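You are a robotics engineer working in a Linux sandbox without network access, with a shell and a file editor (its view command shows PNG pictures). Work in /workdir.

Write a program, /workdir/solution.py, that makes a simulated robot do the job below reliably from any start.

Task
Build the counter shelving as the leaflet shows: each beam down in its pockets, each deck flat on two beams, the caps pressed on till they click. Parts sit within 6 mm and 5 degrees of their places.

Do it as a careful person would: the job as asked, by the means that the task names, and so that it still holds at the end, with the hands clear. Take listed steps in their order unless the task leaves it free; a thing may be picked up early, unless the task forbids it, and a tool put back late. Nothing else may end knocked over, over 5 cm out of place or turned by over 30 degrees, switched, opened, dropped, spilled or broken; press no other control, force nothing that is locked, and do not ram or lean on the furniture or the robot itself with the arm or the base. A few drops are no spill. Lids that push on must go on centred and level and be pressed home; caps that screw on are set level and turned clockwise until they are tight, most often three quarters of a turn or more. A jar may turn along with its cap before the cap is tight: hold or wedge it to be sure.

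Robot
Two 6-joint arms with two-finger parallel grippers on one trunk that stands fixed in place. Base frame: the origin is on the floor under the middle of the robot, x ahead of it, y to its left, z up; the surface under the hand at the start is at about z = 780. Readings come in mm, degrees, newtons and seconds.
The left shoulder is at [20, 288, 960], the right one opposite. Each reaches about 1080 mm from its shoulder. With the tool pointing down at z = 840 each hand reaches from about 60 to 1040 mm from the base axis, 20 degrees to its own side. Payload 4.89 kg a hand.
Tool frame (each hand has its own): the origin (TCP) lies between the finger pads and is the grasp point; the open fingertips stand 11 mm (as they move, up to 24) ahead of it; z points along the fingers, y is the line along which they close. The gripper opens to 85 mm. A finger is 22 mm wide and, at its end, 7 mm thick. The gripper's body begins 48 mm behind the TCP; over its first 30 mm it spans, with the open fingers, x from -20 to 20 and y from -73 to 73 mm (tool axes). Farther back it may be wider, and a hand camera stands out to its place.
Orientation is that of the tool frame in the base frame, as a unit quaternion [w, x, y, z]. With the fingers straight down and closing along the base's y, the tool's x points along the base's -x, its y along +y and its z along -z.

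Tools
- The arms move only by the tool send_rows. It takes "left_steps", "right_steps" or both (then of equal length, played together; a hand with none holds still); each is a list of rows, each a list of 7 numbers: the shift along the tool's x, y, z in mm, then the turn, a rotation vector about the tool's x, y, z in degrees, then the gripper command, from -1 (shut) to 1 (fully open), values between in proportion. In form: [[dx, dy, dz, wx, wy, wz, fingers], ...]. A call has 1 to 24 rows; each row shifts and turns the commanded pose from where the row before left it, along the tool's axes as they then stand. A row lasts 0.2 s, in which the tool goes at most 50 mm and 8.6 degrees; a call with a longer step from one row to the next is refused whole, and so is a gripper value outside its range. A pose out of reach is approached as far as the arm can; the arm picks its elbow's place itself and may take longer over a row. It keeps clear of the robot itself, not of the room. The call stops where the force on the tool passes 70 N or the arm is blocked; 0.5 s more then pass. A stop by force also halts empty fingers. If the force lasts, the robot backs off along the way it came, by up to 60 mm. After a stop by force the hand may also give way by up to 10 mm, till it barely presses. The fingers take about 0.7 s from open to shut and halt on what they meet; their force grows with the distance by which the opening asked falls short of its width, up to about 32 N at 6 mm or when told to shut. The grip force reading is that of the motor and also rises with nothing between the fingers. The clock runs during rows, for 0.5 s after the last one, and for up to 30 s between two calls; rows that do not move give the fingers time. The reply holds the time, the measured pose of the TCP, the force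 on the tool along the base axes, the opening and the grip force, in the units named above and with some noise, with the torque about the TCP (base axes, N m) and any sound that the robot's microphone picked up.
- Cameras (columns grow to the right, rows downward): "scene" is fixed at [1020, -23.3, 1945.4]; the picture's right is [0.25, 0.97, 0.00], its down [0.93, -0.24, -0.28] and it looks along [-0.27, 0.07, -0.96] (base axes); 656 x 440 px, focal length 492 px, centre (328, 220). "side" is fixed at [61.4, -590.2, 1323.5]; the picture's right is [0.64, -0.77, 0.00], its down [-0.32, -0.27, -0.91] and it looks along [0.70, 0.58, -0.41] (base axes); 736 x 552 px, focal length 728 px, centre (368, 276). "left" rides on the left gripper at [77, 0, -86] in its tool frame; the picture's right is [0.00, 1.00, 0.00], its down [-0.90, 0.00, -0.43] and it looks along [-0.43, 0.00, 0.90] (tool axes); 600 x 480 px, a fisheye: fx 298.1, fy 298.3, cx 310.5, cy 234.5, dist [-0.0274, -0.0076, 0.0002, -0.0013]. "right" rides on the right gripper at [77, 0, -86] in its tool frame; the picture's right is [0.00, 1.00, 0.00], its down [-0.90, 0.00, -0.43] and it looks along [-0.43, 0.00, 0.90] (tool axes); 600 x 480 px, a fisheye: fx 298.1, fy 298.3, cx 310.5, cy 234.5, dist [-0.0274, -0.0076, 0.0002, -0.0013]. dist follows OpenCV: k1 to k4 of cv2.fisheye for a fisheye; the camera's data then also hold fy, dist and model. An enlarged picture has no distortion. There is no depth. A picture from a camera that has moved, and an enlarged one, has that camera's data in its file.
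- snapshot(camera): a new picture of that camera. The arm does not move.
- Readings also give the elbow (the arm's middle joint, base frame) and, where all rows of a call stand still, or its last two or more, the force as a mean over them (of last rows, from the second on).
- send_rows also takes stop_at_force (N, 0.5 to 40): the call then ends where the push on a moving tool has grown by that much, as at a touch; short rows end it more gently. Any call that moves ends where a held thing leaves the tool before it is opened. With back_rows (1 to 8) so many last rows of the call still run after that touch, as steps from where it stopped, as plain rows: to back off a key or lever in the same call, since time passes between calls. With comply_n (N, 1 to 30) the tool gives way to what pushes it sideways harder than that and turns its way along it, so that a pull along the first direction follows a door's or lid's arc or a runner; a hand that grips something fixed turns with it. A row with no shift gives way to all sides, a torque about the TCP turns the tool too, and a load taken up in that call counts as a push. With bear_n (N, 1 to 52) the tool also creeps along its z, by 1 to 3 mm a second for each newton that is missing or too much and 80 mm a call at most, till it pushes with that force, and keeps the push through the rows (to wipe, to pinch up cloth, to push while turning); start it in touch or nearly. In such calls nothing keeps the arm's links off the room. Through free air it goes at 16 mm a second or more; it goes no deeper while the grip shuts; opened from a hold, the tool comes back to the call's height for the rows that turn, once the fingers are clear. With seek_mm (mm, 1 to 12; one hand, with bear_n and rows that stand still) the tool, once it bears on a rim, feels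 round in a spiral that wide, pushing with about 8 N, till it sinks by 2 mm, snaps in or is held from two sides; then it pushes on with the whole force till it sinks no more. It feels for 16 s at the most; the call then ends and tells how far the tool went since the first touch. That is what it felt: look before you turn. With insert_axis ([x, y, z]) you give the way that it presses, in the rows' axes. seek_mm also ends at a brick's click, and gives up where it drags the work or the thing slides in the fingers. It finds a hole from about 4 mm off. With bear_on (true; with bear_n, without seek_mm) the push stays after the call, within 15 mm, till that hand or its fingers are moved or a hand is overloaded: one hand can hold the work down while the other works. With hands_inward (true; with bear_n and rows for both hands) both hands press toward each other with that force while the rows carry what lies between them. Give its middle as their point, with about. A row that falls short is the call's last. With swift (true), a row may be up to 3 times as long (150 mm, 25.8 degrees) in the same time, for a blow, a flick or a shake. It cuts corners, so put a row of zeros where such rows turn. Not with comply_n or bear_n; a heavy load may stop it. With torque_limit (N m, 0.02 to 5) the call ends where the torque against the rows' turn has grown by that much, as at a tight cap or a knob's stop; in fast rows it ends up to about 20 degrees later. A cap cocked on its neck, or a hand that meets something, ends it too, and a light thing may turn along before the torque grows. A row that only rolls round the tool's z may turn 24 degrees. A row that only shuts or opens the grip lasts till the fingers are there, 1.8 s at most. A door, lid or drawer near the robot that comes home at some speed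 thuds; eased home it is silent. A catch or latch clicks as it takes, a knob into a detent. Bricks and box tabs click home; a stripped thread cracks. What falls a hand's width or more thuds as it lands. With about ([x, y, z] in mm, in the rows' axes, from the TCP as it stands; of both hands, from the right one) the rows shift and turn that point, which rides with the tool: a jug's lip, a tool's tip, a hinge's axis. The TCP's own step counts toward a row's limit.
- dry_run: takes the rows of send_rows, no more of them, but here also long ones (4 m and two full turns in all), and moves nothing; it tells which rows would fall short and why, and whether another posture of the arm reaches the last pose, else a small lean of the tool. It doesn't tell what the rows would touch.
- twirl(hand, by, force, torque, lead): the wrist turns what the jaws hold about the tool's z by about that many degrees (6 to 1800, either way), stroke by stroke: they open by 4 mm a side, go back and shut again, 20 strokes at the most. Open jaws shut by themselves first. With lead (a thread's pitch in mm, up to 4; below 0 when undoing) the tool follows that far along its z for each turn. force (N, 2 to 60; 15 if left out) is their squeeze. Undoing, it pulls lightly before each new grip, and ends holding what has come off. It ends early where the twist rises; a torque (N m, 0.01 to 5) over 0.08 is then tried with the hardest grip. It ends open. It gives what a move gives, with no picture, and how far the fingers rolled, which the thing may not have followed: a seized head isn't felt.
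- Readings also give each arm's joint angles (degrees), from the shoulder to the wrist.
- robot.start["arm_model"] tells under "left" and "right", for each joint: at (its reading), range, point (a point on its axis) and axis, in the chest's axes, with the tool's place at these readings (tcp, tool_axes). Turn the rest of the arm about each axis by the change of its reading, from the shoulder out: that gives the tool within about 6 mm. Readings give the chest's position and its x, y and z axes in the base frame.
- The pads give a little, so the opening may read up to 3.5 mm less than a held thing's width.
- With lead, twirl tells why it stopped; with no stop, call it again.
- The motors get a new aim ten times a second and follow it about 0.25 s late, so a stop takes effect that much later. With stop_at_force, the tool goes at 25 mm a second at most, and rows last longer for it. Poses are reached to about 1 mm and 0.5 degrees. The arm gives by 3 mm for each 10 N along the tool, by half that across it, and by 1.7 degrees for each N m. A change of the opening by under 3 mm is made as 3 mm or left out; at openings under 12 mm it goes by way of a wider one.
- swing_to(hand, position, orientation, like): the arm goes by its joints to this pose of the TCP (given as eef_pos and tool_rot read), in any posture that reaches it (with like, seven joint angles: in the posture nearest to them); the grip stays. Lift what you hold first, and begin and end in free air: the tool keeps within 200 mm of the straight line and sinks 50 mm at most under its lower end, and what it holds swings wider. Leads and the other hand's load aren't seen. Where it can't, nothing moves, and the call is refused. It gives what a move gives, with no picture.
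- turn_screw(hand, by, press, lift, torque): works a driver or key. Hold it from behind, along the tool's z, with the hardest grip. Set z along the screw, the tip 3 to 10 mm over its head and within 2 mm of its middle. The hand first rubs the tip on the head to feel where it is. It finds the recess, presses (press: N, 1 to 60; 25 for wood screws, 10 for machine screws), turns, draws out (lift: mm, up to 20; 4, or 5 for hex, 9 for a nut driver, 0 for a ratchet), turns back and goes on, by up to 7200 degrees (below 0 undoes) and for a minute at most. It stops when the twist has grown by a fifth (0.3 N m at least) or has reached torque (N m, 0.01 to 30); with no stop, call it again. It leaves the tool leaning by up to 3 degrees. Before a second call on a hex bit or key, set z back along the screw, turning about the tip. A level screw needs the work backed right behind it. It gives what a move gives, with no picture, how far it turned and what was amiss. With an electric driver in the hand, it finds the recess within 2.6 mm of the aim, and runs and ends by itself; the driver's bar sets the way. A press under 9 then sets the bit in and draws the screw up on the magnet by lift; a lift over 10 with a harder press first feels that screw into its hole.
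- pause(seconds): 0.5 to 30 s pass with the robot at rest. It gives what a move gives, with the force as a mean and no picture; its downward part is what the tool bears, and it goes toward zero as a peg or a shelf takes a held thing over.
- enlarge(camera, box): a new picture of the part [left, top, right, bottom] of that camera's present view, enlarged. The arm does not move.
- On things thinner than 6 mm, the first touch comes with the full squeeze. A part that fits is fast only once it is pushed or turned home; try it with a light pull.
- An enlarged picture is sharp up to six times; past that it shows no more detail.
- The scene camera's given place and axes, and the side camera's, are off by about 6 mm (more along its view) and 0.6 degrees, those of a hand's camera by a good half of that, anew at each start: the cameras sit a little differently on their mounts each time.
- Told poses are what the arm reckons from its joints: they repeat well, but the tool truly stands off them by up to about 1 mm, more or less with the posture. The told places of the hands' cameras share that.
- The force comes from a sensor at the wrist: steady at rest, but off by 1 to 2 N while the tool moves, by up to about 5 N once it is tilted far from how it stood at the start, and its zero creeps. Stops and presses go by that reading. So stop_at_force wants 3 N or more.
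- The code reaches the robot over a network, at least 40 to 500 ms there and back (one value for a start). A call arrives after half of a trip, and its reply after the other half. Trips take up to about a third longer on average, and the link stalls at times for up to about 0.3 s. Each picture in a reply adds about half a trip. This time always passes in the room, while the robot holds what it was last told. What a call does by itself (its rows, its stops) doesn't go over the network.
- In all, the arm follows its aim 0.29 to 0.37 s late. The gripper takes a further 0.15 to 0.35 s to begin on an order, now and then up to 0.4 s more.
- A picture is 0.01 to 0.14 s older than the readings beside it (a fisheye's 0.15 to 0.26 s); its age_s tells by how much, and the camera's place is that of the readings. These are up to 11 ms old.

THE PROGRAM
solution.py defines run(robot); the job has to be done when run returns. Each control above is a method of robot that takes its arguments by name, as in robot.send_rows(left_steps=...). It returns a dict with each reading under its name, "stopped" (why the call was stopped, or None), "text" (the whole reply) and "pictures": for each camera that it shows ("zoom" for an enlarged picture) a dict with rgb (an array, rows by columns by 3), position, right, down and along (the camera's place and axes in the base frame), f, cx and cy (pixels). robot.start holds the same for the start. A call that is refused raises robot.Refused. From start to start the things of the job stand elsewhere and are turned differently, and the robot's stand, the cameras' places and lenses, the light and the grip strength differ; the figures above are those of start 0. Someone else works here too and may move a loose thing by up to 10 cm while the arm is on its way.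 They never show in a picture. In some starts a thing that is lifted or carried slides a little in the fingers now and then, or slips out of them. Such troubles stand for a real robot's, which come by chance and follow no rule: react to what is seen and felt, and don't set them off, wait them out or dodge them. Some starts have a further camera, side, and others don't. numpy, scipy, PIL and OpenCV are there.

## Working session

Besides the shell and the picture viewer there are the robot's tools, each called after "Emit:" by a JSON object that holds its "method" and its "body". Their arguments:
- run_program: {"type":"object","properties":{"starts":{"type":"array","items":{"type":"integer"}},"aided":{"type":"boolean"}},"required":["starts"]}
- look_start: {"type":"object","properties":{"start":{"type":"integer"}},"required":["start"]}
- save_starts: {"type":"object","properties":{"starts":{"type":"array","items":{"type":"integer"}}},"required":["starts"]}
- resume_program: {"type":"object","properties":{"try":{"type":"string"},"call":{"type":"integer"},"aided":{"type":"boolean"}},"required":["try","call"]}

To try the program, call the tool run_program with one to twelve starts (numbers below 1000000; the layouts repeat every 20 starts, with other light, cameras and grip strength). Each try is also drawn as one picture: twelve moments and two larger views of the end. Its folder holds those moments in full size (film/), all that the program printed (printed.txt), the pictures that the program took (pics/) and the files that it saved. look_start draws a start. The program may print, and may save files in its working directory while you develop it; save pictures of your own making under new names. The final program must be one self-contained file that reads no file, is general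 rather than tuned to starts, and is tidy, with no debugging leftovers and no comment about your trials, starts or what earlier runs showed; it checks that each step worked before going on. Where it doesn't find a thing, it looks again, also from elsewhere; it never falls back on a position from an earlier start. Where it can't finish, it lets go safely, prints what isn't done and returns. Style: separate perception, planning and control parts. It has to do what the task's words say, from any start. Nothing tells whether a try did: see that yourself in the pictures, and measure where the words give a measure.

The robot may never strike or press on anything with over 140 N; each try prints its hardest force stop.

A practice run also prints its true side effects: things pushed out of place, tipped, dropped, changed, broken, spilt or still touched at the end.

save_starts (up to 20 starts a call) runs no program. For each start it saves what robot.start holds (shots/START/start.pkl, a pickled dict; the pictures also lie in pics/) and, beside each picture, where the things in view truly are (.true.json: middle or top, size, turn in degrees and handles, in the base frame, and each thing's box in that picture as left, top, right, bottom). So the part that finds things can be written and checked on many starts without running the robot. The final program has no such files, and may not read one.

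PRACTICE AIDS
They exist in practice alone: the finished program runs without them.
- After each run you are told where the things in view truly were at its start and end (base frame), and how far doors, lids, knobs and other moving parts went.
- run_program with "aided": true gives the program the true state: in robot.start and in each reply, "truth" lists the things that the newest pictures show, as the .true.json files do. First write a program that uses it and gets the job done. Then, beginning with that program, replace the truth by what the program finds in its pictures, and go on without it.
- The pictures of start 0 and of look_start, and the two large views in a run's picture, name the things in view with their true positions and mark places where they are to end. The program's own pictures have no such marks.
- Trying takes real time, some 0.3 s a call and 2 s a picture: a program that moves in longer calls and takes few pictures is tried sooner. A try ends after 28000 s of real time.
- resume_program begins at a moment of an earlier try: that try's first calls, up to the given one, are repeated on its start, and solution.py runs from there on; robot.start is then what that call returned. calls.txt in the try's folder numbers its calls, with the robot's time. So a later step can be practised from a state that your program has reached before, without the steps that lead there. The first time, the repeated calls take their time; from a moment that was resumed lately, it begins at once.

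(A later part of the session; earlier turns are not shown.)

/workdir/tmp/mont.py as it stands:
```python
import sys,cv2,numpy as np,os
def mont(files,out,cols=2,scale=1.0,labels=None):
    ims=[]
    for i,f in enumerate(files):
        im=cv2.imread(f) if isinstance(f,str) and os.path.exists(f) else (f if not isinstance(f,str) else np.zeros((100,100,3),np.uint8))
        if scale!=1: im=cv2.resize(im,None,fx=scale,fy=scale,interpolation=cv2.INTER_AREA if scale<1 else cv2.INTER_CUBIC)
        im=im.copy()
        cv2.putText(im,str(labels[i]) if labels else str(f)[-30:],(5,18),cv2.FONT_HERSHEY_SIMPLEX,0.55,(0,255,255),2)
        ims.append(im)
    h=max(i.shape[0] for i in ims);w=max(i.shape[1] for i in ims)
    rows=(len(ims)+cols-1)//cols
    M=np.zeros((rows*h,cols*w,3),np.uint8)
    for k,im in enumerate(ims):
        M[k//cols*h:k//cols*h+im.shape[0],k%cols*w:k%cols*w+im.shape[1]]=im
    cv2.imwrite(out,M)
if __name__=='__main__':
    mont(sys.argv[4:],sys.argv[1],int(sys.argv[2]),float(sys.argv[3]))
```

```bash
cd /workdir; cat src/p_job.py src/m_watch.py
```

```text
# ---------------------------------------------------------------- the job

MOST_MOVES, MOST_SEARCHES, MOST_DRAGS, MOST_HOOKINGS = 40, 3, 7, 4


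class Job:
    """Works through the leaflet. Each move is chosen from the scene as it then is, so that a failed one is made good."""

    def __init__(self, rig):
        self.rig, self.arms = rig, list(rig.arms.values())
        self.lookout = Lookout(rig)
        self.handler = Handler(rig, self.lookout)
        self.inspected, self.far_part = [], None
        self.insertions = self.searches = self.drags = 0

    @property
    def scene(self):
        return self.lookout.scene

    def build(self):
        """Makes moves till the shelving is done, or till they no longer lead anywhere."""
        moves, built = 0, 0
        while moves < MOST_MOVES and self.searches <= MOST_SEARCHES and self.undone():
            try:
                self.move()
            except Trouble as trouble:
                log("TROUBLE", trouble)
                self.inspected = []
            moves += 1
            if self.scene and len(self.scene.built) > built:
                built = len(self.scene.built)
                moves = self.searches = self.drags = 0
            checkpoint(self)

    def undone(self):
        slots = [slot for step in leaflet() for slot in step]
        return [slot for slot in slots if not self.scene or slot not in self.scene.built or slot in self.scene.unclicked]

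    def move(self):
        if not self.scene:
            self.searches += 1
            return self.lookout.survey()
        if self.rig.shaken:
            self.searches += 1
            return self.lookout.look_over()
        if not self.scene.open_slots():
            return self.finish_cap(self.scene.unclicked[0])
        arm = next((arm for arm in self.arms if arm.load), None)
        try:
            if not arm:
                return self.fetch(self.scene.open_slots()[0].shape)
            return self.hook(arm) if self.far_part else self.deliver(arm)
        except Lost as lost:
            log("LOST", lost.place)
            self.lookout.search_near(lost.place)
            raise

    def fetch(self, shape):
        """Takes a part of this shape, or does what brings one nearer to being taken."""
        self.far_part = None
        self.lookout.catch_up(shape)
        parts = [part for part in self.scene.loose if part.shape is shape]
        move = next_move(self.scene, self.arms, parts) or next_move(self.scene, self.arms, in_the_way(self.scene, parts))
        if move and move.part not in self.inspected:
            if not self.lookout.inspect(move.part, move.arm):
                return
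            self.inspected.append(move.part)
            again = next_move(self.scene, self.arms, [move.part])
            if type(again) is not type(move) or again.cost > move.cost + 15:
                return
            move = again
        if not move:
            self.try_harder(shape, parts)
        elif isinstance(move, Pick) or self.drags < MOST_DRAGS or not self.take_hook(move.part):
            self.carry_out(move)

    def try_harder(self, shape, parts):
        """Where no plain move is in sight: looks closely at the known parts, stretches for them, then looks for others."""
        part = next((part for part in parts if part not in self.inspected), None)
        if part:
            self.inspected.append(part)
            return self.lookout.inspect(part, min(self.arms, key=lambda arm: np.linalg.norm(arm.shoulder - part.at)))
        for part in parts:
            plan = self.drags < MOST_DRAGS and DragPlanner(self.scene, part, self.arms).drag(True)
            if plan:
                self.drags += 1
                return self.carry_out(plan[1])
        if not any(map(self.take_hook, parts)):
            self.searches += 1
            self.scene.failures.clear()
            self.lookout.search(shape)

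    def carry_out(self, move):
        part, before = move.part, move.part.T
        self.inspected, self.insertions = [], 0
        log("MOVE", type(move).__name__, part.shape.kind, before, move.arm.side, move.cost, *([move.grasp.T] if isinstance(move, Pick) else [move.end, move.pressed, move.tools[0][:3, 3]]))
        passed = [Thing(part.shape, blend(before, move.end, t)) for t in np.linspace(0, 1, 8) if isinstance(move, Drag)]
        self.rig.stirred += [other.at for other in in_the_way(self.scene, [part, *passed]) if other.shape is POST]
        try:
            if isinstance(move, Pick):
                return self.handler.take(move)
            self.drags += 1
            part.T = self.handler.drag(move)
        except Trouble:
            self.rig.stirred.append(before[:3, 3])
            raise
        if self.lookout.inspect(part, move.arm, before):
            self.inspected.append(part)

    def take_hook(self, part):
        """Sets about taking a beam with which to draw a part nearer. Tells whether there is a way."""
        self.drags, pick = 0, hook_pick(self.scene, self.arms, part)
        log("HOOK PICK", pick and pick.grasp.held)
        if pick and self.lookout.inspect(pick.part, pick.arm):
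            planner = Planner(self.scene, pick.part, [pick.arm])
            for again in filter(planner.complete, planner.picks([pick.grasp])):
                self.far_part = part
                self.carry_out(again)
        return bool(pick)

    def hook(self, arm):
        """Draws the far part nearer with the held beam, till it can be lifted or the beam helps no more."""
        planner = DragPlanner(self.scene, self.far_part, self.arms)
        wanted = self.far_part in self.scene.loose and self.drags < MOST_HOOKINGS and not planner.removal(grasps_of(planner.part.shape))
        if self.drags:
            self.lookout.find_load(arm)
        plan = wanted and planner.drag(True, HookPlanner(self.scene, self.far_part, arm, arm.load.T))
        if plan:
            return self.carry_out(plan[1])
        self.far_part, self.drags = None, 0

    def deliver(self, arm):
        """Builds the held part in if that is due and the grasp allows it, and else lays it down."""
        planner, grasp = Planner(self.scene, arm.held(), self.arms), held_grasp(arm)
        due = self.scene.open_slots()[0].shape is arm.load.shape and self.insertions < 2
        placing = due and planner.insertion(arm, grasp)
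        if placing:
            self.insertions += 1
            log("INSERT", placing.slot, placing.cost)
            return self.handler.insert(arm, placing)
        placing = planner.staging(arm, grasp)
        if not placing:
            raise Trouble(f"there is no place to lay a {arm.load.shape.kind} down")
        log("STAGE", placing.poses[-1])
        return self.handler.put_down(arm, placing)

    def finish_cap(self, slot):
        self.searches += 1
        if self.handler.press_home(slot):
            self.scene.unclicked.remove(slot)
            self.searches = 0

    def wind_up(self):
        """Lays down what is still held, and takes both hands clear."""
        for arm in self.arms:
            with contextlib.suppress(Trouble):
                if arm.load:
                    self.insertions = math.inf
                    self.deliver(arm)
            with contextlib.suppress(Trouble):
                arm.park(self.lookout.solids())


def run(robot):
    job = Job(Rig(robot))
    job.build()
    job.wind_up()
    undone = job.undone()
    print("Not done: " + ", ".join(map(str, undone)) if undone else "The shelving is built.")


# ---------------------------------------------------------------- control: keeping the scene up to date

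SEAT_SLACK = {POST: np.array([2.0, 2.0, 8.0, 1.0, 1.0, 1.0]), BEAM: np.array([2.0, 2.0, 6.0, 0.3, 4.0, 1.0]),
              DECK: np.array([3.0, 3.0, 5.0, 3.0, 3.0, 2.0]), CAP: np.array([1.0, 1.0, 4.0, 1.0, 1.0, 1.0])}
UNKNOWN_BENCH = Shape("bench", [block((560, 1500), (-1200, 1200), (0, TABLE_Z + 265))])


def box_round(place, reach, height):
    """Two corners of the space over the bench round a place."""
    return np.r_[np.maximum(place - reach, BENCH[0])[:2], TABLE_Z], np.r_[np.minimum(place + reach, BENCH[1])[:2], TABLE_Z + height]


class Lookout:
    """Moves the hands' cameras about and keeps the scene true to what they show."""

    def __init__(self, rig):
        self.rig, self.scene = rig, None
        self.unseen, self.refuted = dict(COUNTS), {shape: [] for shape in COUNTS}

    @property
    def free_arms(self):
        return [arm for arm in self.rig.arms.values() if not arm.load]

    def solids(self):
        return self.scene.solids() if self.scene else Solids([Thing(UNKNOWN_BENCH, np.eye(4)), Thing(TRUNK, np.eye(4))])

    def missing(self, shape, least_merit=0.0):
        """How many parts of a shape aren't known, or not that well."""
        known = [part for part in self.scene.loose if part.merit >= least_merit] + self.scene.shelving() + self.rig.loads()
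        return max(COUNTS[shape] - sum(thing.shape is shape for thing in known), 0)

    def overview(self):
        views = []
        for arm in self.free_arms:
            arm.other.park(self.solids())
            for q in overview_postures(arm.space(self.solids()), arm.side):
                if arm.go(q, self.solids()):
                    views.append(self.rig.picture(arm.side, OVERVIEW_CROP))
        return views

    def survey(self):
        """Calibrates the cameras and finds everything on the bench."""
        for arm in self.rig.arms.values():
            arm.straight(shifted(arm.aim, max(TABLE_Z + 370 - arm.aim[2, 3], 0) * Z), 40.0)
        views = self.overview()
        calibrate(views)
        learn_table_tone(views)
        stand = find_stand(views)
        known = [stand] if stand else []
        tray = find_tray(views, known)
        base = tray and find_base(views, known, Thing(BASE, shifted(tray.T, PLATE_THICKNESS * Z)))
        if not base:
            raise Trouble("the base plate wasn't found")
        self.scene = Scene(tray, stand, base)
        self.detect(views)
        self.scene.clutter = Clutter(views, self.scene.things(), tray)
        self.peek(views, POST)

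    def detect(self, views, low=BENCH[0], high=BENCH[1] + 63 * Z):
        """Adds to the scene the missing parts that the views show between two corners."""
        for shape in (shape for shape in COUNTS if self.missing(shape, SURE_MERIT)):
            found = find_parts(shape, views, self.scene.things(), self.missing(shape, SURE_MERIT), low, high)
            log("found", shape.kind, [(part.at, part.merit) for part in found] if len(found) < 3 else len(found))
            for part in found:
                self.admit(part)
            self.unseen[shape] = min(self.unseen[shape], self.missing(shape, SURE_MERIT))

    def admit(self, part):
        """Takes a newly found part into the scene. One that is seen well takes the place of one that isn't."""
        shape, sure = part.shape, part.merit > SURE_MERIT
        if sure and not self.missing(shape):
            self.scene.loose.remove(min((other for other in self.scene.loose if other.shape is shape), key=lambda other: other.merit))
        if self.missing(shape) and (sure or all(math.dist(part.at, place) > 120 for place in self.refuted[shape])):
            self.scene.loose.append(part)
            if self.scene.clutter:
                self.scene.clutter.leave_out([part])

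    def peek(self, views, shape):
        """Looks into the places that the views leave hidden, while a part of this shape is missing."""
        views, done = list(views), np.zeros((1, 3))
        for _ in range(3):
            spots = hidden_places(self.scene, views)
            spots = spots[spatial.distance.cdist(spots, done).min(1) > 100]
            if len(spots) < 4 or not self.missing(shape, SURE_MERIT):
                return
            close = spatial.distance.cdist(spots, spots) < 130
            spots = spots[close[close.sum(1).argmax()]]
            done = np.vstack([done, spots.mean(0)])
            log("peek", done[-1], len(spots))
            views += self.views(spots, 260.0, 3)
            self.detect(views, *box_round(done[-1], 280, 63))

    def look_over(self, *doubted):
        """Looks over the whole bench again, and gives up the parts of these shapes that were never seen well."""
        views = self.overview()
        if self.rig.shaken:
            self.find_fixtures(views)
        self.scene.loose = [part for part in self.scene.loose if part.shape not in doubted or part.merit > SURE_MERIT]
        self.refresh(views)
        self.detect(views)
        self.detect(views, *box_round(self.scene.base.at, 170, 290))
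        return views

    def search(self, shape):
        """Looks everywhere for the parts of a shape."""
        self.peek(self.look_over(shape), shape)
        self.unseen[shape] = self.missing(shape, SURE_MERIT)

    def find_fixtures(self, views):
        """Finds the stand, the tray and the shelving anew."""
        scene, self.rig.shaken = self.scene, False
        scene.stand = find_stand(views) or scene.stand
        known = [scene.stand] if scene.stand else []
        tray, shelving = find_tray(views, known), find_base(views, known, joined(scene.shelving()))
        log("fixtures", tray and inv(scene.tray.T) @ tray.T, shelving and inv(scene.base.T) @ shelving.T)
        if tray:
            scene.move_tray(tray.T)
        if shelving:
            scene.move_shelving(shelving.T)

    def catch_up(self, shape):
        """Looks again where things may have been moved unseen, and all over if a part of this shape has gone."""
        places = [place[:2] for place in self.rig.stirred]
        for k, place in enumerate(places):
            if all(math.dist(place, other) > 130 for other in places[:k]):
                log("stirred", place)
                self.search_near(np.r_[place, TABLE_Z])
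        if self.missing(shape) > self.unseen[shape]:
            log("one has gone")
            self.search(shape)
        self.rig.stirred.clear()

    def view(self, points, distance, earlier, subject, favourite):
        """A picture of some points from the best new side that an arm can reach, or None."""
        hiders, options = Solids(self.scene.things(subject)), []
        for arm in dict.fromkeys(filter(None, [favourite, *self.free_arms])):
            toll = 0 if favourite in (None, arm) else 45
            if not toll or not options or options[0][0] > toll:
                space = Space(arm.kinematics, self.solids(), arm.parked_other, arm.opening, arm.load)
                found = viewpoints(space, arm.q, points, hiders, distance, new_side([view.eye for view in earlier], subject))
                options += [(cost + toll, arm, q) for cost, q in itertools.islice(found, 3)]
        for _, arm, q in sorted(options, key=lambda option: option[0]):
            arm.other.park(self.solids())
            if arm.go(q, self.solids()):
                return self.rig.picture_of(arm, padded(points, 28))
        return None

    def views(self, points, distance, count, subject=None, favourite=None):
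        views = []
        for _ in range(count):
            views += filter(None, [self.view(points, distance, views, subject, favourite)])
        return views

    def inspect(self, part, arm, *other_poses):
        """Looks closely at a loose part. Tells whether it lies about where it was thought to, or at one of the other poses."""
        shape, poses = part.shape, (part.T, *other_poses)
        points = np.vstack([apply(T, shape.spheres[::1 + len(poses) * len(shape.spheres) // 24, :3]) for T in poses])
        views = self.views(points, VIEW_DISTANCE[shape.kind], 2, part, arm)
        others = self.scene.things(part)
        tries = [fit(part, views, others, (3, 1.5, 1), np.full(6, 2.0)), fit(part, views, others)]
        tries = [way_up(tried, views, others) for tried in tries]
        tries += [fit_part(shape, T, views, others) for T in poses]
        # A post's pockets repeat, so it also fits fairly well when taken to lie a level farther along.
        tries += [fit(Thing(POST, tries[1].T @ pose(shift * Z)), views, others) for shift in both(LEVEL_PITCH) if shape is POST]
        tolls = [0.0, 0.015, *[0.03] * len(poses), 0.12, 0.12]
        merits = [merit(tried, views, others) - 0.1 * self.scene.floats(tried, part) - toll for tried, toll in zip(tries, tolls)]
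        log("inspect", shape.kind, part.at, merits, [gap(t.T, part.T) for t in tries])
        if max(merits) < SURE_MERIT:
            tries += find_parts(shape, views, others, 1, *box_round(points.mean(0), 200, 63))
            merits += [tried.merit - 0.1 for tried in tries[len(merits):]]
            log("  wider", merits[-1], tries[-1].at)
        if max(merits) > 0.42:
            part.T, part.merit = tries[int(np.argmax(merits))].T, max(merits)
            self.refresh(views, part)
            return True
        self.scene.loose.remove(part)
        self.refuted[shape] += [part.at] * (part.merit < SURE_MERIT)
        self.search_near(part.at, views)
        return False

    def refresh(self, views, *without):
        """Fits the loose parts that these views show well, and forgets those that have gone."""
        for part in [part for part in self.scene.loose if not any(part is other for other in without)]:
            others = self.scene.things(part)
            shown = [len(s.edges) for s in sightings_of(part, views, others)]
            if sum(shown) > 0.3 * len(part.shape.edges):
                fitted = fit(part, views, others, slack=np.array([3.0, 3.0, 3.0, 4.0, 4.0, 4.0]))
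                if fitted.score > 0.55 and len(shown) > 1:
                    part.T = fitted.T
                elif fitted.score < 0.35 and colour_share(part, views, others) < 0.4:
                    log("gone", part.shape.kind, part.at, fitted.score)
                    self.scene.loose.remove(part)
                    self.rig.stirred.append(part.at)

    def search_near(self, place, views=()):
        """Looks for missing parts within a good hand's length of a place."""
        points = place * (1, 1, 0) + sheet((-150, 150), (-150, 150), 75) + (TABLE_Z + 30) * Z
        views = [*views, *self.views(points, 330.0, 3)]
        self.refresh(views)
        self.detect(views, *box_round(place, 260, 63))
        if np.linalg.norm((place - self.scene.base.at)[:2]) < 250:
            self.detect(views, *box_round(self.scene.base.at, 170, 290))

    def glance(self, part, arm):
        """A last look at a part from just before the touch, to see that it is still there."""
        views, others = self.pictures_of(arm, padded(part.spheres()[:, :3], 20)), self.scene.things(part)
        if shown_edges(part, views, others) < 25:
            return
        fitted = fit(part, views, others, (4, 2, 1), np.full(6, 1.5))
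        log("glance", fitted.score, fitted.support, fitted.at - part.at, gap(fitted.T, part.T)[1])
        if fitted.score < 0.4:
            raise Trouble(f"a {part.shape.kind} has moved")
        part.T = fitted.T

    def watch(self, arm, tools, points):
        """Sets the other hand's camera beside the way that an arm is about to go. Tells whether it could."""
        helper, solids = arm.other, self.solids()
        postures = filter(lambda q: q is not None, (arm.space(solids).posture(T) for T in tools))
        swept = np.vstack([arm.spheres(q) for q in (arm.q, *postures)]) + (0, 0, 0, 12)
        hiders = Solids([*self.scene.things(), arm.hand(tools[-1])])
        space = Space(helper.kinematics, solids, swept, helper.width)
        found = viewpoints(space, helper.q, points, hiders, 300.0, along_level(unit(tools[-1][:3, 1] * (1, 1, 0) - 0.01 * X)))
        return any(helper.go(q, solids) for _, q in itertools.islice(found, 3))

    def find_load(self, arm, views=None):
        """Fits the part in a hand to pictures. Tells whether they agree with where it is then taken to be."""
        held, others = arm.held(), self.scene.things()
        if views is None:
            views = self.pictures_of(arm, padded(held.spheres()[:, :3], 25))
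        for view in views:
            view.blockers = [blocker for blocker in view.blockers if blocker.shape is not held.shape]
        closing = np.abs(arm.load.T[1, :3]) > 0.7
        loose, tight = np.r_[np.where(closing, 1.5, 8.0), np.where(closing, 10.0, 1.0)], np.r_[[1.0] * 3, np.where(closing, 0.05, 0.5)]
        side_on = shown_edges(held, [view for view in views if view.camera is not self.rig.cameras[arm.side]], others) > 20
        well_seen = side_on or held.shape in (POST, DECK)
        sag = unit(arm.T[:3, 1] * arm.T[2, 1] - Z)
        sunk = [Thing(held.shape, shifted(held.T, depth * sag)) for depth in (0, 5, 10)[:3 if well_seen else 1]]
        best = best_fit(sunk, views, others, (4, 3, 1.5, 1), loose if well_seen else tight)
        if best.score < 0.7:
            slips = [arm.T @ pose((x, 0, z + 12), rot(Y, turn)) @ pose(-12 * Z) @ arm.load.T
                     for turn in both(0, 5, 11, 20, 30) for x, z in ((0, 0), (7, 0), (-7, 0), (0, 7))]
            other = best_fit([Thing(held.shape, T) for T in slips], views, others, (6, 4, 2, 1), loose)
            best = other if other.score > best.score + (0.03 if side_on else 0.25) else best
        log("load", len(views), side_on, best.score, best.support, inv(held.T) @ best.T)
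        if best.score > 0.3:
            arm.load.T = inv(arm.T) @ best.T
        return best.score > 0.3 or shown_edges(held, views, others) < 25

    def find_shelving(self, views, side_views=(), hiders=()):
        """Fits the shelving to a hand's pictures, ties the other hand's to it, and finds the lean of each post."""
        scene = self.scene
        others = [*scene.things(*scene.shelving()), *hiders]
        scores = []
        for group in (group for group in (views, side_views) if shown_edges(joined(scene.shelving()), group, others) >= 35):
            whole = fit(joined(scene.shelving()), group, others, (5, 3, 1.5, 1), np.array([3.0, 3.0, 1.5, 0.2, 0.2, 0.7]))
            log("shelving", whole.score, whole.support, inv(scene.base.T) @ whole.T)
            scores.append(whole.score)
            if whole.score < 0.35:
                continue
            if group is views:
                scene.move_shelving(whole.T)
            for view in group:
                view.registration = scene.base.T @ inv(whole.T) @ view.registration
        if scores and min(scores) < 0.35 and max(scores) < 0.5:
            self.rig.shaken = True
            raise Trouble("the shelving isn't where it was")
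        for slot, post in scene.built.items():
            if slot.shape is POST:
                fitted = fit(post, [*views, *side_views], [*scene.things(post), *hiders], (3, 1.5, 1), np.array([0.7, 0.7, 0.3, 0.3, 0.3, 0.3]))
                if fitted.score > 0.5 and fitted.support > 25:
                    post.T = fitted.T
                log("  post", slot.i, slot.j, fitted.score, fitted.support, apply(inv(scene.base.T) @ post.T, 125 * Z) - apply(slot.local, 125 * Z))

    def seated(self, slot, T, views):
        """Whether a part lies at its seat T, going by these views or, if they leave a doubt, by closer ones."""
        others = self.scene.things(self.scene.built.get(slot))
        for closer in (False, True):
            if closer:
                self.scene.built[slot] = Thing(slot.shape, T)
                views = self.views(apply(T, WATCHED[slot.shape]), 260.0, 3, self.scene.built[slot])
                del self.scene.built[slot]
                self.find_shelving(views, hiders=[Thing(slot.shape, T)])
            part = fit(Thing(slot.shape, T), views, others, (5, 3, 1.5, 1), SEAT_SLACK[slot.shape])
            distance, angle = gap(part.T, T)
            log("SEATED", slot, part.score, part.support, inv(T) @ part.T)
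            if part.score > 0.45 and distance < 3.5 and angle < 3.5:
                return True
        self.detect(views, *box_round(self.scene.base.at, 170, 290))
        for part in self.scene.loose:
            if part.shape is slot.shape and any(np.all(np.less(gap(part.T @ S, T), (4, 5))) for S in part.shape.symmetries):
                self.scene.loose.remove(part)
                return True
        return False

    def pictures_of(self, arm, *groups):
        """A picture from where the hand stands of each group of points that its camera can see."""
        pictures = (self.rig.picture_of(arm, points) for points in groups)
        return [picture for picture in pictures if picture]
```

```bash
cd /workdir; cat src/f_find.py
```

```text
# ---------------------------------------------------------------- perception: finding things

TABLE_Z, FARTHEST, BENCH_EDGE = 780.0, 1150.0, -92.0
BENCH = np.array([(520.0, -800.0, TABLE_Z), (1270.0, 800.0, TABLE_Z)])


def ramp(values, low, high):
    return np.clip((values - low) / (high - low), 0, 1)


# How well a pixel fits each surface, from its lightness, redness and blueness against the table's.
COLOURS = {
    "post": lambda light, red, blue: ramp(-light, 0.7, 1.15) * ramp(blue - red, 0.12, 0.27),
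    "beam": lambda light, red, blue: ramp(-red, 0.26, 0.4),
    "cap": lambda light, red, blue: ramp(red, 0.32, 0.46),
    "white": lambda light, red, blue: ramp(light, -0.1, 0.2) * ramp(blue, 0.04, 0.1) * ramp(red, -0.2, -0.12),
    "mat": lambda light, red, blue: ramp(blue - red, 0.14, 0.22) * ramp(-light, -0.05, 0.1),
    "table": lambda light, red, blue: ramp(red - blue, -0.19, -0.13) * ramp(-red, -0.13, -0.09) * ramp(light, -1.9, -1.6),
}


def tone_of(colours):
    logs = np.log(colours)
    return np.stack([logs.mean(-1), logs[..., 0] - logs[..., 1], logs[..., 2] - logs[..., 1]], -1)


def grid_of(low, high, step):
    return np.stack(np.meshgrid(*(np.arange(a, b + 1e-6, s) for a, b, s in zip(low, high, step)), indexing="ij"), -1)


def bench_tones(view):
    uv = view.project(grid_of(*BENCH, (12, 12, 1)).reshape(-1, 3))[0]
    uv = uv[view.contains(uv)]
    return tone_of(sample(view.blurred(1.5), uv)) if len(uv) else np.zeros((0, 3))


def learn_table_tone(views):
    """Finds each camera's colour of the table: the commonest among the warm ones on the bench."""
    for camera in {view.camera for view in views}:
        tones = np.vstack([bench_tones(view) for view in views if view.camera is camera])
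        tones = tones[tones[:, 1] - tones[:, 2] > np.median(tones[:, 1] - tones[:, 2])]
        tone = np.median(tones, 0)
        for width in (0.08, 0.05, 0.04):
            tone = np.median(tones[np.abs(tones - tone)[:, 1:].max(1) < width], 0)
        camera.table_tone = tone


def colour_map(view, name):
    if name in view.layers:
        return view.layers[name]
    if "tones" not in view.layers:
        table = view.camera.table_tone.copy()
        tones = bench_tones(view)
        bare = tones[np.abs(tones - table)[:, 1:].max(1) < 0.04, 0]
        if len(bare) > 30:
            table[0] = np.clip(np.percentile(bare, 70), table[0] - 0.3, table[0] + 0.3)
        view.layers["tones"] = (tone_of(view.blurred(0.7)) - table).astype(np.float32)
    fitting = COLOURS["white" if name == "deck" else name](*view.layers["tones"].transpose(2, 0, 1))
    if name in ("post", "deck"):
        # A post's keyholes count as post; of all that is white, only thin strips count as a deck's handle.
        size = (int((9 if name == "post" else 16) * view.f / max(view.eye[2] - TABLE_Z - 30, 100)) | 1) + 2
        kernel = cv2.getStructuringElement(cv2.MORPH_ELLIPSE, (size, size))
        fitting = cv2.morphologyEx(fitting, cv2.MORPH_CLOSE if name == "post" else cv2.MORPH_TOPHAT, kernel)
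    view.layers[name] = fitting
    return view.layers[name]


class Evidence:
    """For each cell of a space, the share of the views that show a colour there, and their number."""

    def __init__(self, views, colour, low, high, step, hiders=()):
        self.low, self.step = np.array(low, float), np.array(step, float)
        self.cells = grid_of(low, high, step).astype(np.float32)
        total, self.count = np.zeros((2, *self.cells.shape[:3]), np.float32)
        for view in views:
            uv, depth = view.project(self.cells)
            inside = view.contains(uv) & (depth > 40)
            if inside.any():
                limit = np.where(cv2.dilate(view.covered(view.blockers), np.ones((7, 7), np.uint8)), 0, view.depths(hiders))
                column, row = uv[inside].round().astype(int).T
                seen = depth[inside] < limit[row, column] - 1
                total[inside] += colour_map(view, colour)[row, column] * seen
                self.count[inside] += seen
        self.share = total / np.maximum(self.count, 1)

    def keep_thin(self, width):
        size = int(width / self.step[0]) | 1
        self.share -= ndimage.grey_opening(self.share, (size, size, 1))

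    def scan(self, inside, outside, rotations, heights, least):
        """Yields the poses at which a template fits, best first. What a pose explains is not used again."""
        votes = ((self.share - 0.3) * np.minimum(self.count / 2, 1)).astype(np.float32)
        points = np.vstack([inside, outside])
        weights = np.r_[np.full(len(inside), 1 / len(inside)), np.full(len(outside), -1 / max(len(outside), 1))]
        pad = int(np.linalg.norm(points, axis=1).max() / self.step[0]) + 2
        votes = np.pad(votes.transpose(2, 0, 1), ((1, 1), (2 * pad, 2 * pad), (2 * pad, 2 * pad)))
        shown = np.argwhere(votes.max(0) > 0.25)
        if not len(shown):
            return
        (i0, j0), (i1, j1) = np.maximum(shown.min(0) - pad // 2, 2 * pad), shown.max(0) + pad // 2
        options = list(itertools.product(rotations, heights))
        shifts = np.array([np.round((points @ R.T + (z - self.low[2]) * Z) / self.step) for R, z in options], int)
        shifts[..., 2] = np.clip(shifts[..., 2] + 1, 0, len(votes) - 1)
        best, which = np.full((i1 - i0, j1 - j0), -np.inf, np.float32), np.zeros((i1 - i0, j1 - j0), int)
        for n, shift in enumerate(shifts):
            score = np.zeros_like(best)
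            for (i, j, k), weight in zip(shift, weights):
                cv2.scaleAdd(votes[k, i0 + i:i1 + i, j0 + j:j1 + j], weight, score, score)
            which[score > best] = n
            best = np.maximum(best, score)
        rows, columns = np.nonzero(best > least)
        cells = shifts[which[rows, columns]] + np.column_stack([rows + i0, columns + j0, 0 * rows])[:, None]
        while len(cells):
            scores = votes[cells[..., 2], cells[..., 0], cells[..., 1]] @ weights
            n = int(np.argmax(scores))
            if scores[n] < least:
                return
            R, z = options[which[rows[n], columns[n]]]
            yield pose((*(self.low[:2] + (np.array([rows[n] + i0, columns[n] + j0]) - 2 * pad) * self.step[:2]), z), R)
            for i, j, k in cells[n, :len(inside)]:
                near = votes[max(k - 4, 0):k + 5, i - 3:i + 4, j - 3:j + 4]
                near[:] = np.minimum(near, 0)


def turns(first, last, step, then=np.eye(3)):
    return [rot(Z, angle) @ then for angle in np.arange(first, last + 1e-6, step)]


def sheet(x, y, step, R=np.eye(3)):
    return grid_of((x[0], y[0], 0), (x[1], y[1], 0), (step, step, 1)).reshape(-1, 3) @ R.T


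NOTHING = np.zeros((0, 3))
LEVEL = np.array([30.0, 30.0, 10.0, 0.02, 0.02, 10.0])


def first_fitting(poses, shape, views, others, reaches, slack, least, tries=4):
    found = (fit(Thing(shape, T), views, others, reaches, slack) for T in itertools.islice(poses, tries))
    return next((thing for thing in found if thing.score > least), None)


def find_stand(views):
    """The leaflet's stand, upright or toppled onto its back."""
    evidence = Evidence(views, "white", BENCH[0] + 5 * Z, BENCH[1] + 290 * Z, (10, 10, 10))
    panel = sheet((20, 280), (-190, 190), 63.3, STAND_FOLD)
    beside = np.vstack([sheet((20, 280), (y, y), 32, STAND_FOLD) for y in (-232, 232)] + [sheet((325, 325), (-190, 190), 63, STAND_FOLD)])
    plate, beside_plate = sheet((15, 175), (-190, 190), 53.3), np.vstack([sheet((15, 175), (y, y), 20) for y in (-232, 232)])
    guesses = [*itertools.islice(evidence.scan(panel, beside, turns(-30, 30, 3), [TABLE_Z + 4], 0.1), 1),
               *itertools.islice(evidence.scan(np.vstack([plate, panel[:21]]), beside_plate, turns(-30, 30, 3, rot(Y, 87)),
                                               [TABLE_Z + 195], 0.1), 1)]
    guesses = [Thing(STAND, shifted(T, back * X)) for T in guesses for back in (-30, -15, 0, 15)]
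    stand = best_fit(guesses, views, reaches=(20, 15, 8, 4, 2)) if guesses else None
    return stand if stand and stand.score > 0.35 else None


def find_tray(views, hiders):
    top = TABLE_Z + MAT_THICKNESS
    evidence = Evidence(views, "mat", BENCH[0] + 8 * Z, BENCH[1] + 8 * Z, (5, 5, 5), hiders)
    inside = np.vstack([sheet((-50, 265), (y, y), 35) for y in (-428, -230, 230, 428)] + [sheet((x, x), (-420, 420), 60) for x in (-52, 76)])
    outside = np.vstack([sheet((-50, 265), (y, y), 35) for y in (-453, 453)] + [sheet((-75, -75), (-420, 420), 60)]
                        + [sheet((290, 290), (y, y + 180), 45) for y in (-420, 240)])
    return first_fitting(evidence.scan(inside, outside, turns(-20, 20, 1), [top], 0.2), TRAY, views, hiders, (8, 5, 3, 1.5), LEVEL, 0.25)


def find_base(views, others, near):
    """The base plate with all that stands on it, looked for outward from where it is thought to be."""
    shifts = sorted(sheet((-100, 100), (-100, 100), 12.5), key=np.linalg.norm)
    poses = (near.T @ pose(shift, rot(Z, angle)) for shift in shifts for angle in (0, -6, 6))
    return first_fitting(poses, near.shape, views, others, (8, 5, 3, 1.5, 1), LEVEL, 0.42, None)


def rod(axis, half_length, step):
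    return np.linspace(-half_length, half_length, 1 + round(2 * half_length / step))[:, None] * axis


LYING_POST = np.column_stack([Y, Z, X])


def part_places(shape, views, hiders, low, high):
    """Yields rough poses of such parts between two corners, likeliest first."""
    heights = np.arange(low[2] + 7, high[2] + 1, 7.0)
    evidence = Evidence(views, shape.kind, (*low[:2], low[2] + 7), (*high[:2], high[2] + 14), (4, 4, 7), hiders)
    evidence.keep_thin(24 if shape is DECK else 56)
    if shape is POST:
        tall = Evidence(views, shape.kind, (*low[:2], low[2] + 40), (*high[:2], low[2] + 240), (4, 4, 25), hiders)
        tall.keep_thin(56)
        yield from (shifted(T, -11 * Z) for T in tall.scan(rod(Z, 87.5, 25), NOTHING, [np.eye(3)], [low[2] + 140], 0.35))
        slants = [R for slope in (0, -6, 6, -13, 13) for R in turns(0, 177, 3, rot(Y, slope) @ LYING_POST)]
        yield from evidence.scan(rod(Z, 120, 10), NOTHING, slants, heights[:-1], 0.07)
    elif shape is BEAM:
        slants = [R for slope in (0, -7, 7) for R in turns(0, 177, 3, rot(Y, slope))]
        yield from evidence.scan(rod(X, 92, 9), NOTHING, slants, heights[:-1], 0.15)
    elif shape is DECK:
        yield from (shifted(T, -28 * Z) for T in evidence.scan(rod(Y, 32, 6), NOTHING, turns(0, 176, 4), heights[2:], 0.15))
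    else:
        yield from evidence.scan(grid_of((-6, -6, -4), (6, 6, 4), (6, 6, 8)).reshape(-1, 3), NOTHING, [np.eye(3)], heights[:-1], 0.25)


def fit_part(shape, T, views, others):
    """Fits a part from a rough pose, trying each way up that it may lie."""
    if shape is POST:
        bars = [fit(Thing(BAR, T @ pose(rotation=rot(Z, roll))), views, others, (10, 6, 3, 1.5)) for roll in (0, 45, 90, 135)]
        bars.sort(key=lambda bar: -bar.score)
        rolls = [bars[0].T, bars[1].T, bars[0].T @ pose(rotation=rot(Z, 90))]
        tries = [slid(Thing(POST, T @ pose(rotation=rot(Y, flip))), views, others, Z, np.arange(-54, 55, 2.0))
                 for T in rolls for flip in (0, 180)]
        guesses = [thing for _, thing in sorted(tries, key=lambda pair: -pair[0])[:3]]
        return best_fit(guesses, views, others, (4, 3, 1.5, 1))
    if shape is BEAM:
        beam = best_fit([Thing(BEAM, T @ pose(rotation=rot(X, roll))) for roll in (0, 45, 90, 135)], views, others, (7, 4, 2))
        tries = [slid(Thing(BEAM, beam.T @ pose(rotation=rot(X, flip))), views, others, X, np.arange(-40, 41, 2.0)) for flip in (0, 180)]
        return way_up(best_fit([thing for _, thing in tries], views, others, (3, 1.5, 1)), views, others)
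    if shape is DECK:
        return best_fit([Thing(DECK, shifted(T, up * Z)) for up in (-6, 0, 6)], views, others, (7, 4, 2, 1))
    lyings = [R for lying in (np.eye(3), rot(X, 90), rot(Y, 90)) for R in turns(0, 150, 30, lying)]
    cap = best_fit([Thing(CAP, pose(T[:3, 3], R)) for R in lyings], views, others, (7, 4, 2, 1))
    return way_up(cap, views, others)


def cap_marks(cap, view):
    """How clearly a view shows the seam under a cap's roof, and its dark opening, where this pose has them."""
    def light(along, middle):
        return math.log(sample(view.blurred(0.7), view.project(apply(cap.T, rod(along, 7, 1.75) + middle))[0]).mean())

    sight = unit(apply(inv(cap.T), view.eye))
    opening = min(light(X, (0, y, -9)) for y in (-8.5, 8.5)) - min(light(X, (0, y, -9)) for y in (-4, 0, 4))
    marks = (sight[2] < -0.35) * -sight[2] * np.clip(0.3 * (opening - 0.2), -0.04, 0.06)
    for out, along, half in ((X, Y, 13), (Y, X, 10)):
        middles = math.copysign(half, sight @ out) * out + (CAP_HEIGHT / 2 - CAP_ROOF) * Z + rod(Z, 1.5, 0.375)
        seam = max(min(light(along, middle - 1.7 * Z), light(along, middle + 1.7 * Z)) - light(along, middle) for middle in middles)
        marks += (abs(sight @ out) > 0.3) * abs(sight @ out) * np.clip(seam - 0.025, -0.025, 0.06)
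    return marks


def notch_marks(beam, view, others):
    """How much more of the beam's colour a view shows along its tabs' lower edges than in the notches above them."""
    total, flipped = 0.0, Thing(BEAM, beam.T @ pose(rotation=rot(X, 180)))
    for end in (-92, 92):
        notch, edge = (apply(T, rod(X, 4, 2) + (end, 0, 9.7)) for T in (beam.T, flipped.T))
        points = np.vstack([notch, edge])
        uv = view.project(points)[0]
        open_behind = all(np.isinf(Solids([thing]).entry(view.eye, spot - view.eye)).all() for thing, spot in ((beam, notch), (flipped, edge)))
        if open_behind and view.contains(uv).all() and not Solids([*others, *view.blockers]).hide(view.eye, points).any():
            in_notch, on_edge = sample(colour_map(view, "beam"), uv).reshape(2, -1).mean(1)
            total += on_edge - in_notch
    return total


def way_up(part, views, others):
    """Tells a part's top from its other sides, where its outline alone doesn't."""
    if part.shape is BEAM:
        tries = [fit(Thing(BEAM, part.T @ pose(rotation=rot(X, roll))), views, others, (2, 1.5, 1)) for roll in (0, 180)]
        return max(tries, key=lambda beam: beam.score + 0.2 * (beam.T[2, 2] > 0.9) + 0.05 * sum(notch_marks(beam, view, others) for view in views))
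    return cap_way_up(part, views, others) if part.shape is CAP else part


def cap_way_up(cap, views, others):
    """Tells which of a cap's six faces is its top, and which way its long side lies."""
    clear = [view for view in views if view.contains(view.project(cap.corners())[0]).all()
             and not Solids([*others, *view.blockers]).hide(view.eye, cap.at[None] + 6 * Z).any()]
    tops = [rot(X, roll) for roll in (0, 90, 180, 270)] + [rot(Y, pitch) for pitch in (90, 270)]
    tries = [fit(Thing(CAP, cap.T @ pose(rotation=top @ rot(Z, turn))), views, others, (5, 3, 1.5, 1)) for top in tops for turn in (0, 90)]
    return max(tries, key=lambda tried: tried.score + 0.04 * (tried.T[2, 2] > 0.8)
               + 8 * sum(cap_marks(tried, view) for view in clear) / max(len(clear), 2))


def colour_share(thing, views, others):
    """How much of a thing's visible body has its colour, where no other part of its kind accounts for that."""
    body = thing.shape.spheres[thing.shape.coloured, :3]
    points, shares = apply(thing.T, body[::1 + len(body) // 40]), []
    alike = Solids([other for other in others if other.shape is thing.shape])
    for view in views:
        uv = view.project(points)[0]
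        shown = view.contains(uv)
        if shown.any():
            shown &= ~Solids([*others, *view.blockers]).hide(view.eye, points) & np.isinf(alike.entry(view.eye, points - view.eye, -3))
            colour = sample(colour_map(view, thing.shape.kind), uv)[shown]
            shares.extend(np.clip(2 * colour, 0.5, 1) if grazes(view, thing) else colour)
    return float(np.sum(shares) / (len(shares) + 2))


def can_lie(part, others, slack=0.0):
    """Whether a part is on the bench and not inside other things, given that its pose is off by up to slack."""
    if part.at[0] > FARTHEST or part.corners()[:, 2].min() < TABLE_Z - 9 - slack:
        return False
    if any(other.shape is TRAY and apply(inv(other.T), part.at)[0] < BENCH_EDGE - 8 - slack for other in others):
        return False
    spheres = part.spheres()
    return np.mean(Solids(others).gaps(spheres) < -0.5 * spheres[:, 3] - 1 - slack) <= 0.3


def merit(part, views, others):
    """Rates a fitted part by its edges and colour; zero where it can't lie."""
    if part.support < 20 or not can_lie(part, others):
        return 0.0
    return part.score * min(1.0, colour_share(part, views, others) + 0.25)


def dark_ends(view, known):
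    """Yields the places on the table, clearest first, where a view from low down shows a patch like a post's end."""
    spots = view.on_level(grid_of((0, 0), view.size - 1, (4, 4)).reshape(-1, 2), TABLE_Z)
    spots = spots[np.abs(np.linalg.norm(spots - view.eye, axis=1) - 300) < 220]
    ahead = (spots - view.eye) * (1, 1, 0)
    ahead /= np.linalg.norm(ahead, axis=1, keepdims=True)
    lightness = np.log(view.blurred(1.5).mean(2))

    def light(sides, aheads, ups):
        return np.mean([sample(lightness, view.project(spots + a * np.cross(Z, ahead) + b * ahead + c * Z)[0])
                        for a, b, c in itertools.product(sides, aheads, ups)], 0)

    around = [light((-7, 0, 7), (-5, -10), [0]), light((-7, 0, 7), [0], (15.5, 17)), np.maximum(*(light([a], [0], (3, 7, 11)) for a in (-13, 13)))]
    scores = np.min(around, 0) - light((-7, 0, 7), [0], (2, 7, 12)) if len(spots) else np.zeros(0)
    spots = spots[np.argsort(-scores)][:np.count_nonzero(scores > 0.1)]
    spots = spots[~Solids([*known, *view.blockers]).hide(view.eye, spots + 7 * Z)]
    while len(spots):
        yield spots[0]
        spots = spots[np.linalg.norm(spots - spots[0], axis=1) > 30]


def low_posts(views, known):
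    """The best fits of a post that lies flat on the table and shows one end to a view from low down."""
    views, guesses, flat = [view for view in views if view.eye[2] < TABLE_Z + 130], [], np.array([30.0, 0.7, 30.0, 0.3, 20.0, 0.7])
    for view in views:
        for end in itertools.islice(dark_ends(view, known), 3):
            bearing = math.degrees(math.atan2(*(end - view.eye)[1::-1]))
            guesses += [Thing(POST, pose(end + 7 * Z, R) @ pose(POST_LENGTH / 2 * Z, rot(Y, flip)))
                        for R in turns(bearing - 63, bearing + 63, 7, LYING_POST) for flip in (0, 180)]
    tries = [fit(guess, views, known, (6, 4, 2), flat) for guess in guesses if can_lie(guess, known, 3.0)]
    return [fit(tried, views, known, (4, 3, 1.5, 1), flat) for tried in sorted(tries, key=lambda tried: -merit(tried, views, known))[:8]]


LEAST_MERIT, SURE_MERIT = 0.36, 0.55


def find_parts(shape, views, known, wanted, low=BENCH[0], high=BENCH[1] + 63 * Z):
    """Up to wanted parts of a shape that aren't among the known things, best first."""
    hiders = [thing for thing in known if thing.shape is STAND]
    places = part_places(shape, views, hiders, low, np.minimum(high, (FARTHEST + 100, 1e4, 1e4)))
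    found, doubtful = [], []
    places = (T for T in itertools.islice(places, 80) if can_lie(Thing(shape, T), known + found, 6.0))
    for T in itertools.islice(places, 2 * wanted + (20 if shape is DECK else 5)):
        part = fit_part(shape, T, views, known + found)
        part.merit = merit(part, views, known + found)
        (found if part.merit > SURE_MERIT else doubtful).append(part)
        if len(found) == wanted:
            return found
    doubtful += low_posts(views, known + found) if shape is POST else []
    while doubtful and len(found) < wanted:
        part = max(doubtful, key=lambda part: merit(part, views, known + found))
        doubtful.remove(part)
        tries = [part, fit_part(shape, part.T, views, known + found)]
        part.merit, part.T = max(((merit(tried, views, known + found), tried.T) for tried in tries), key=lambda pair: pair[0])
        if part.merit < LEAST_MERIT:
            break
        found.append(part)
    return found


class Clutter:
    """Everything else on the bench, as the space that no view shows to be empty."""

    STEP, LOW, HIGH = 8.0, np.array([480.0, -900.0, TABLE_Z + 8]), np.array([1400.0, 900.0, TABLE_Z + 360])

    def __init__(self, views, known, tray):
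        cells = grid_of(self.LOW, self.HIGH, [self.STEP] * 3).astype(np.float32)
        empty, full = np.zeros((2, *cells.shape[:3]), np.int8)
        for view in views:
            uv, depth = view.project(cells)
            inside = view.contains(uv) & (depth > 40)
            column, row = uv[inside].round().astype(int).T
            pixels = grid_of((0, 0), view.size - 1, (1, 1)).transpose(1, 0, 2)
            ground = apply(inv(tray.T), view.on_level(pixels.reshape(-1, 2), TABLE_Z))[:, 0].reshape(pixels.shape[:2])
            limit = view.depths(known)
            bare = (cv2.blur(colour_map(view, "table"), (5, 5)) > 0.6) | (ground < BENCH_EDGE + 10) | (limit < 1e4)
            limit[cv2.dilate(view.covered(view.blockers), np.ones((13, 13), np.uint8)) > 0] = 0
            seen = depth[inside] < limit[row, column]
            empty[inside] += seen & bare[row, column]
            full[inside] += seen & ~bare[row, column]
            view.layers.clear()
        local = apply(inv(tray.T), cells)
        beyond = (cells[..., 0] > FARTHEST) | (np.abs(local[..., 1]) > 700) & (local[..., 0] > BENCH_EDGE)
        taken = np.where(empty + full > 0, full > 2 * empty, beyond) & ((local[..., 0] > 280) | (np.abs(local[..., 1]) > 445))
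        taken &= np.cumsum(empty > 1 + full, axis=2) < 2
        self.taken = ndimage.binary_opening(taken, np.ones((2, 2, 2))) & (local[..., 0] > BENCH_EDGE)
        self.leave_out(known)

    def leave_out(self, things):
        """Clears what these things account for: the space in the stand, and the low patches that parts and their shadows leave."""
        index = np.argwhere(self.taken[:int((FARTHEST - self.LOW[0]) / self.STEP)])
        cells = self.LOW + index * self.STEP
        for stand in (thing for thing in things if thing.shape is STAND):
            planes = spatial.ConvexHull(np.vstack([stand.corners(), stand.corners() * (1, 1, 0)])).equations
            self.taken[tuple(index[(cells @ planes[:, :3].T + planes[:, 3]).max(1) < self.STEP].T)] = False
        parts, labels = Solids([thing for thing in things if thing.shape.kind in COLOURS]), ndimage.label(self.taken)[0]
        for label, patch in enumerate(ndimage.find_objects(labels), 1):
            cells = self.LOW + (np.argwhere(labels[patch] == label) + [axis.start for axis in patch]) * self.STEP
            low, cells = cells[:, 2].max() < TABLE_Z + 45, cells[::1 + len(cells) // 100]
            if low and np.mean(parts.gaps(np.c_[cells, np.zeros(len(cells))]) < 25) > 0.5:
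                self.taken[labels == label] = False
        self.distance = (ndimage.distance_transform_edt(~self.taken) * self.STEP - self.STEP / 2).astype(np.float32)

    def gaps(self, spheres):
        index = (spheres[:, :3] - self.LOW) / self.STEP
        cell = np.clip(index.round().astype(int), 0, np.array(self.distance.shape) - 1)
        outside = np.linalg.norm(index - cell, axis=1) * self.STEP
        return np.hypot(self.distance[tuple(cell.T)], np.maximum(outside - self.STEP, 0)) - spheres[:, 3]

    def clearance(self, spheres):
        return float(self.gaps(spheres).min())
```

```bash
cd /workdir; grep -n -i "cap" runs/046_start192/log.txt | cut -c1-220 | head -60; ls runs/046_start192 | head -40
```

```text
4:c36 p16 t73 found cap [[[637.0 127.2 795.3] 0.67] [[579.4 128.4 789.8] 0.68]]
33:c77 p32 t200 found cap []
34:c77 p32 t200 found cap []
584:c565 p223 t1326 inspect cap [637.0 127.1 797.5] [0.83 0.83 0.80] [[1.02 3.82] [1.20 5.23] [1.07 4.23]]
585:c565 p223 t1326 MOVE Pick cap [637.4 127.2 796.6 -0.26 -2.05 -28.0] right 3.30 [-12.2 0.00 21.6 0.00 150.0 0.00]
591:c574 p225 t1350 INSERT rear left cap 0.00
632:c602 p235 t1398 SEATED rear left cap 0.67 50.3 [-0.02 0.00 -0.43 -0.03 0.03 -0.07]
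634:c607 p237 t1414 inspect cap [579.6 129.1 790.2] [0.67 0.66 0.64] [[0.73 3.87] [0.74 3.90] [0.74 3.88]]
635:c607 p237 t1414 MOVE Pick cap [579.5 129.1 789.4 3.26 -4.18 109.6] right 6.69 [0.00 12.1 21.4 110.4 110.4 -29.6]
641:c616 p239 t1436 INSERT rear right cap 0.93
688:c644 p251 t1481 SEATED rear right cap 0.76 56.9 [0.02 0.14 -0.14 -0.06 0.03 -0.02]
690:c677 p266 t1552 found cap [[[699.6 -230.8 797.3] 0.71]]
691:c677 p266 t1552 found cap []
693:c686 p269 t1580 found cap []
695:c690 p271 t1591 inspect cap [699.6 -230.8 797.3] [0.76 0.72 0.71] [[0.69 7.27] [0.33 5.18] [0.32 4.94]]
696:c690 p271 t1591 MOVE Pick cap [699.1 -231.0 796.9 0.34 1.72 94.2] right 2.88 [-6.32 0.00 21.4 0.00 165.0 0.00]
702:c699 p273 t1613 INSERT front left cap 0.00
741:c724 p283 t1654 SEATED front left cap 0.73 55.1 [-0.14 0.08 -0.59 0.07 0.01 -0.22]
743:c757 p298 t1728 found cap []
744:c757 p298 t1728 found cap []
746:c766 p301 t1758 found cap []
748:c798 p316 t1826 found cap []
749:c798 p316 t1826 found cap []
751:c807 p319 t1856 found cap []
753:c839 p334 t1924 found cap []
754:c839 p334 t1924 found cap []
756:c848 p337 t1955 found cap []
758:c880 p352 t2023 found cap []
759:c880 p352 t2023 found cap []
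761:c889 p355 t2054 found cap []
calls.txt
film
film.png
log.txt
pics
printed.txt
solution.py
state_c109.pkl
state_c141.pkl
state_c163.pkl
state_c191.pkl
state_c237.pkl
state_c290.pkl
state_c328.pkl
state_c36.pkl
state_c372.pkl
state_c418.pkl
state_c447.pkl
state_c489.pkl
state_c530.pkl
state_c558.pkl
state_c602.pkl
state_c644.pkl
state_c686.pkl
state_c70.pkl
state_c724.pkl
state_c766.pkl
state_c807.pkl
state_c848.pkl
state_c889.pkl
v001.pkl
v002.pkl
v003.pkl
v004.pkl
v005.pkl
v006.pkl
v007.pkl
v008.pkl
v009.pkl
v010.pkl
```

```bash
cd /workdir; cat runs/046_start192/printed.txt | cut -c1-300 | head -40; cat tmp/pp.py; cat tmp/replay.py
```

```text
Not done: front right cap
# usage: pp.py RUN out cols scale n1 n2 ...   (montage of the program's n-th pictures; a-b ranges)
import sys,glob,os
sys.path.insert(0,'/workdir/tmp')
from mont import mont
run,out,cols,scale=sys.argv[1:5]
fs=sorted(glob.glob(f'/workdir/runs/{run}/pics/*_zoom.png'),key=lambda f:int(os.path.basename(f).split('_')[0]))
ns=[]
for a in sys.argv[5:]:
    ns+=list(range(int(a.split('-')[0]),int(a.split('-')[-1])+1))
mont([fs[n-1] for n in ns],out,int(cols),float(scale),[f'p{n}' for n in ns])
from plan0 import *
import lib
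def state(run,call):
    cs=sorted(int(f.split('_c')[-1][:-4]) for f in glob.glob(f'/workdir/runs/{run}/state_c*.pkl'))
    c=max(x for x in cs if x<=call)
    f=f'/workdir/runs/{run}/state_c{c}.pkl'
    sc=restore(None,f)
    d=f'/workdir/runs/{run}/pics/000_'
    if not os.path.exists(d+'left.json'): d=sorted(glob.glob('/workdir/runs/*_'+run.split('_')[1]+'/pics/000_left.json'))[-1][:-9]
    cams={n:Camera(pic(d+n+'.png')) for n in('right','left')}
    for n,(c,t) in pickle.load(open(f,'rb'))['cams'].items():
        if n in cams: cams[n].correction,cams[n].table_tone=c,t
    return sc,cams
def views_of(run,cams,ns):
    fs=sorted(glob.glob(f'/workdir/runs/{run}/pics/*_zoom.png'),key=lambda f:int(os.path.basename(f).split('_')[0]))
    out=[]
    for n in ns:
        name,opening,Ts,ws,*more=pickle.load(open(f'/workdir/runs/{run}/v{n:03d}.pkl','rb'))
        v=View(pic(fs[n-1]),cams[name],[Thing(hand_shape(max(round(w),0)),T) for T,w in zip(Ts,ws)],opening); v.more=more[0] if more else None
        out.append(v)
    return out
def scene_at(run,call,view):
    sc=state(run,call)[0]; d=view.more
    th=[t and Thing(SHAPES[t[0]],t[1]) for t in d['things']]
    s=Scene(*th[:3]); s.loose=th[3:]; s.clutter=sc.clutter
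    s.built={Slot(SHAPES[k],i,j,l):Thing(SHAPES[k],T) for (k,i,j,l),T in d['built']}
    return s,[Thing(SHAPES[k],T) for k,T in d['held']]
```

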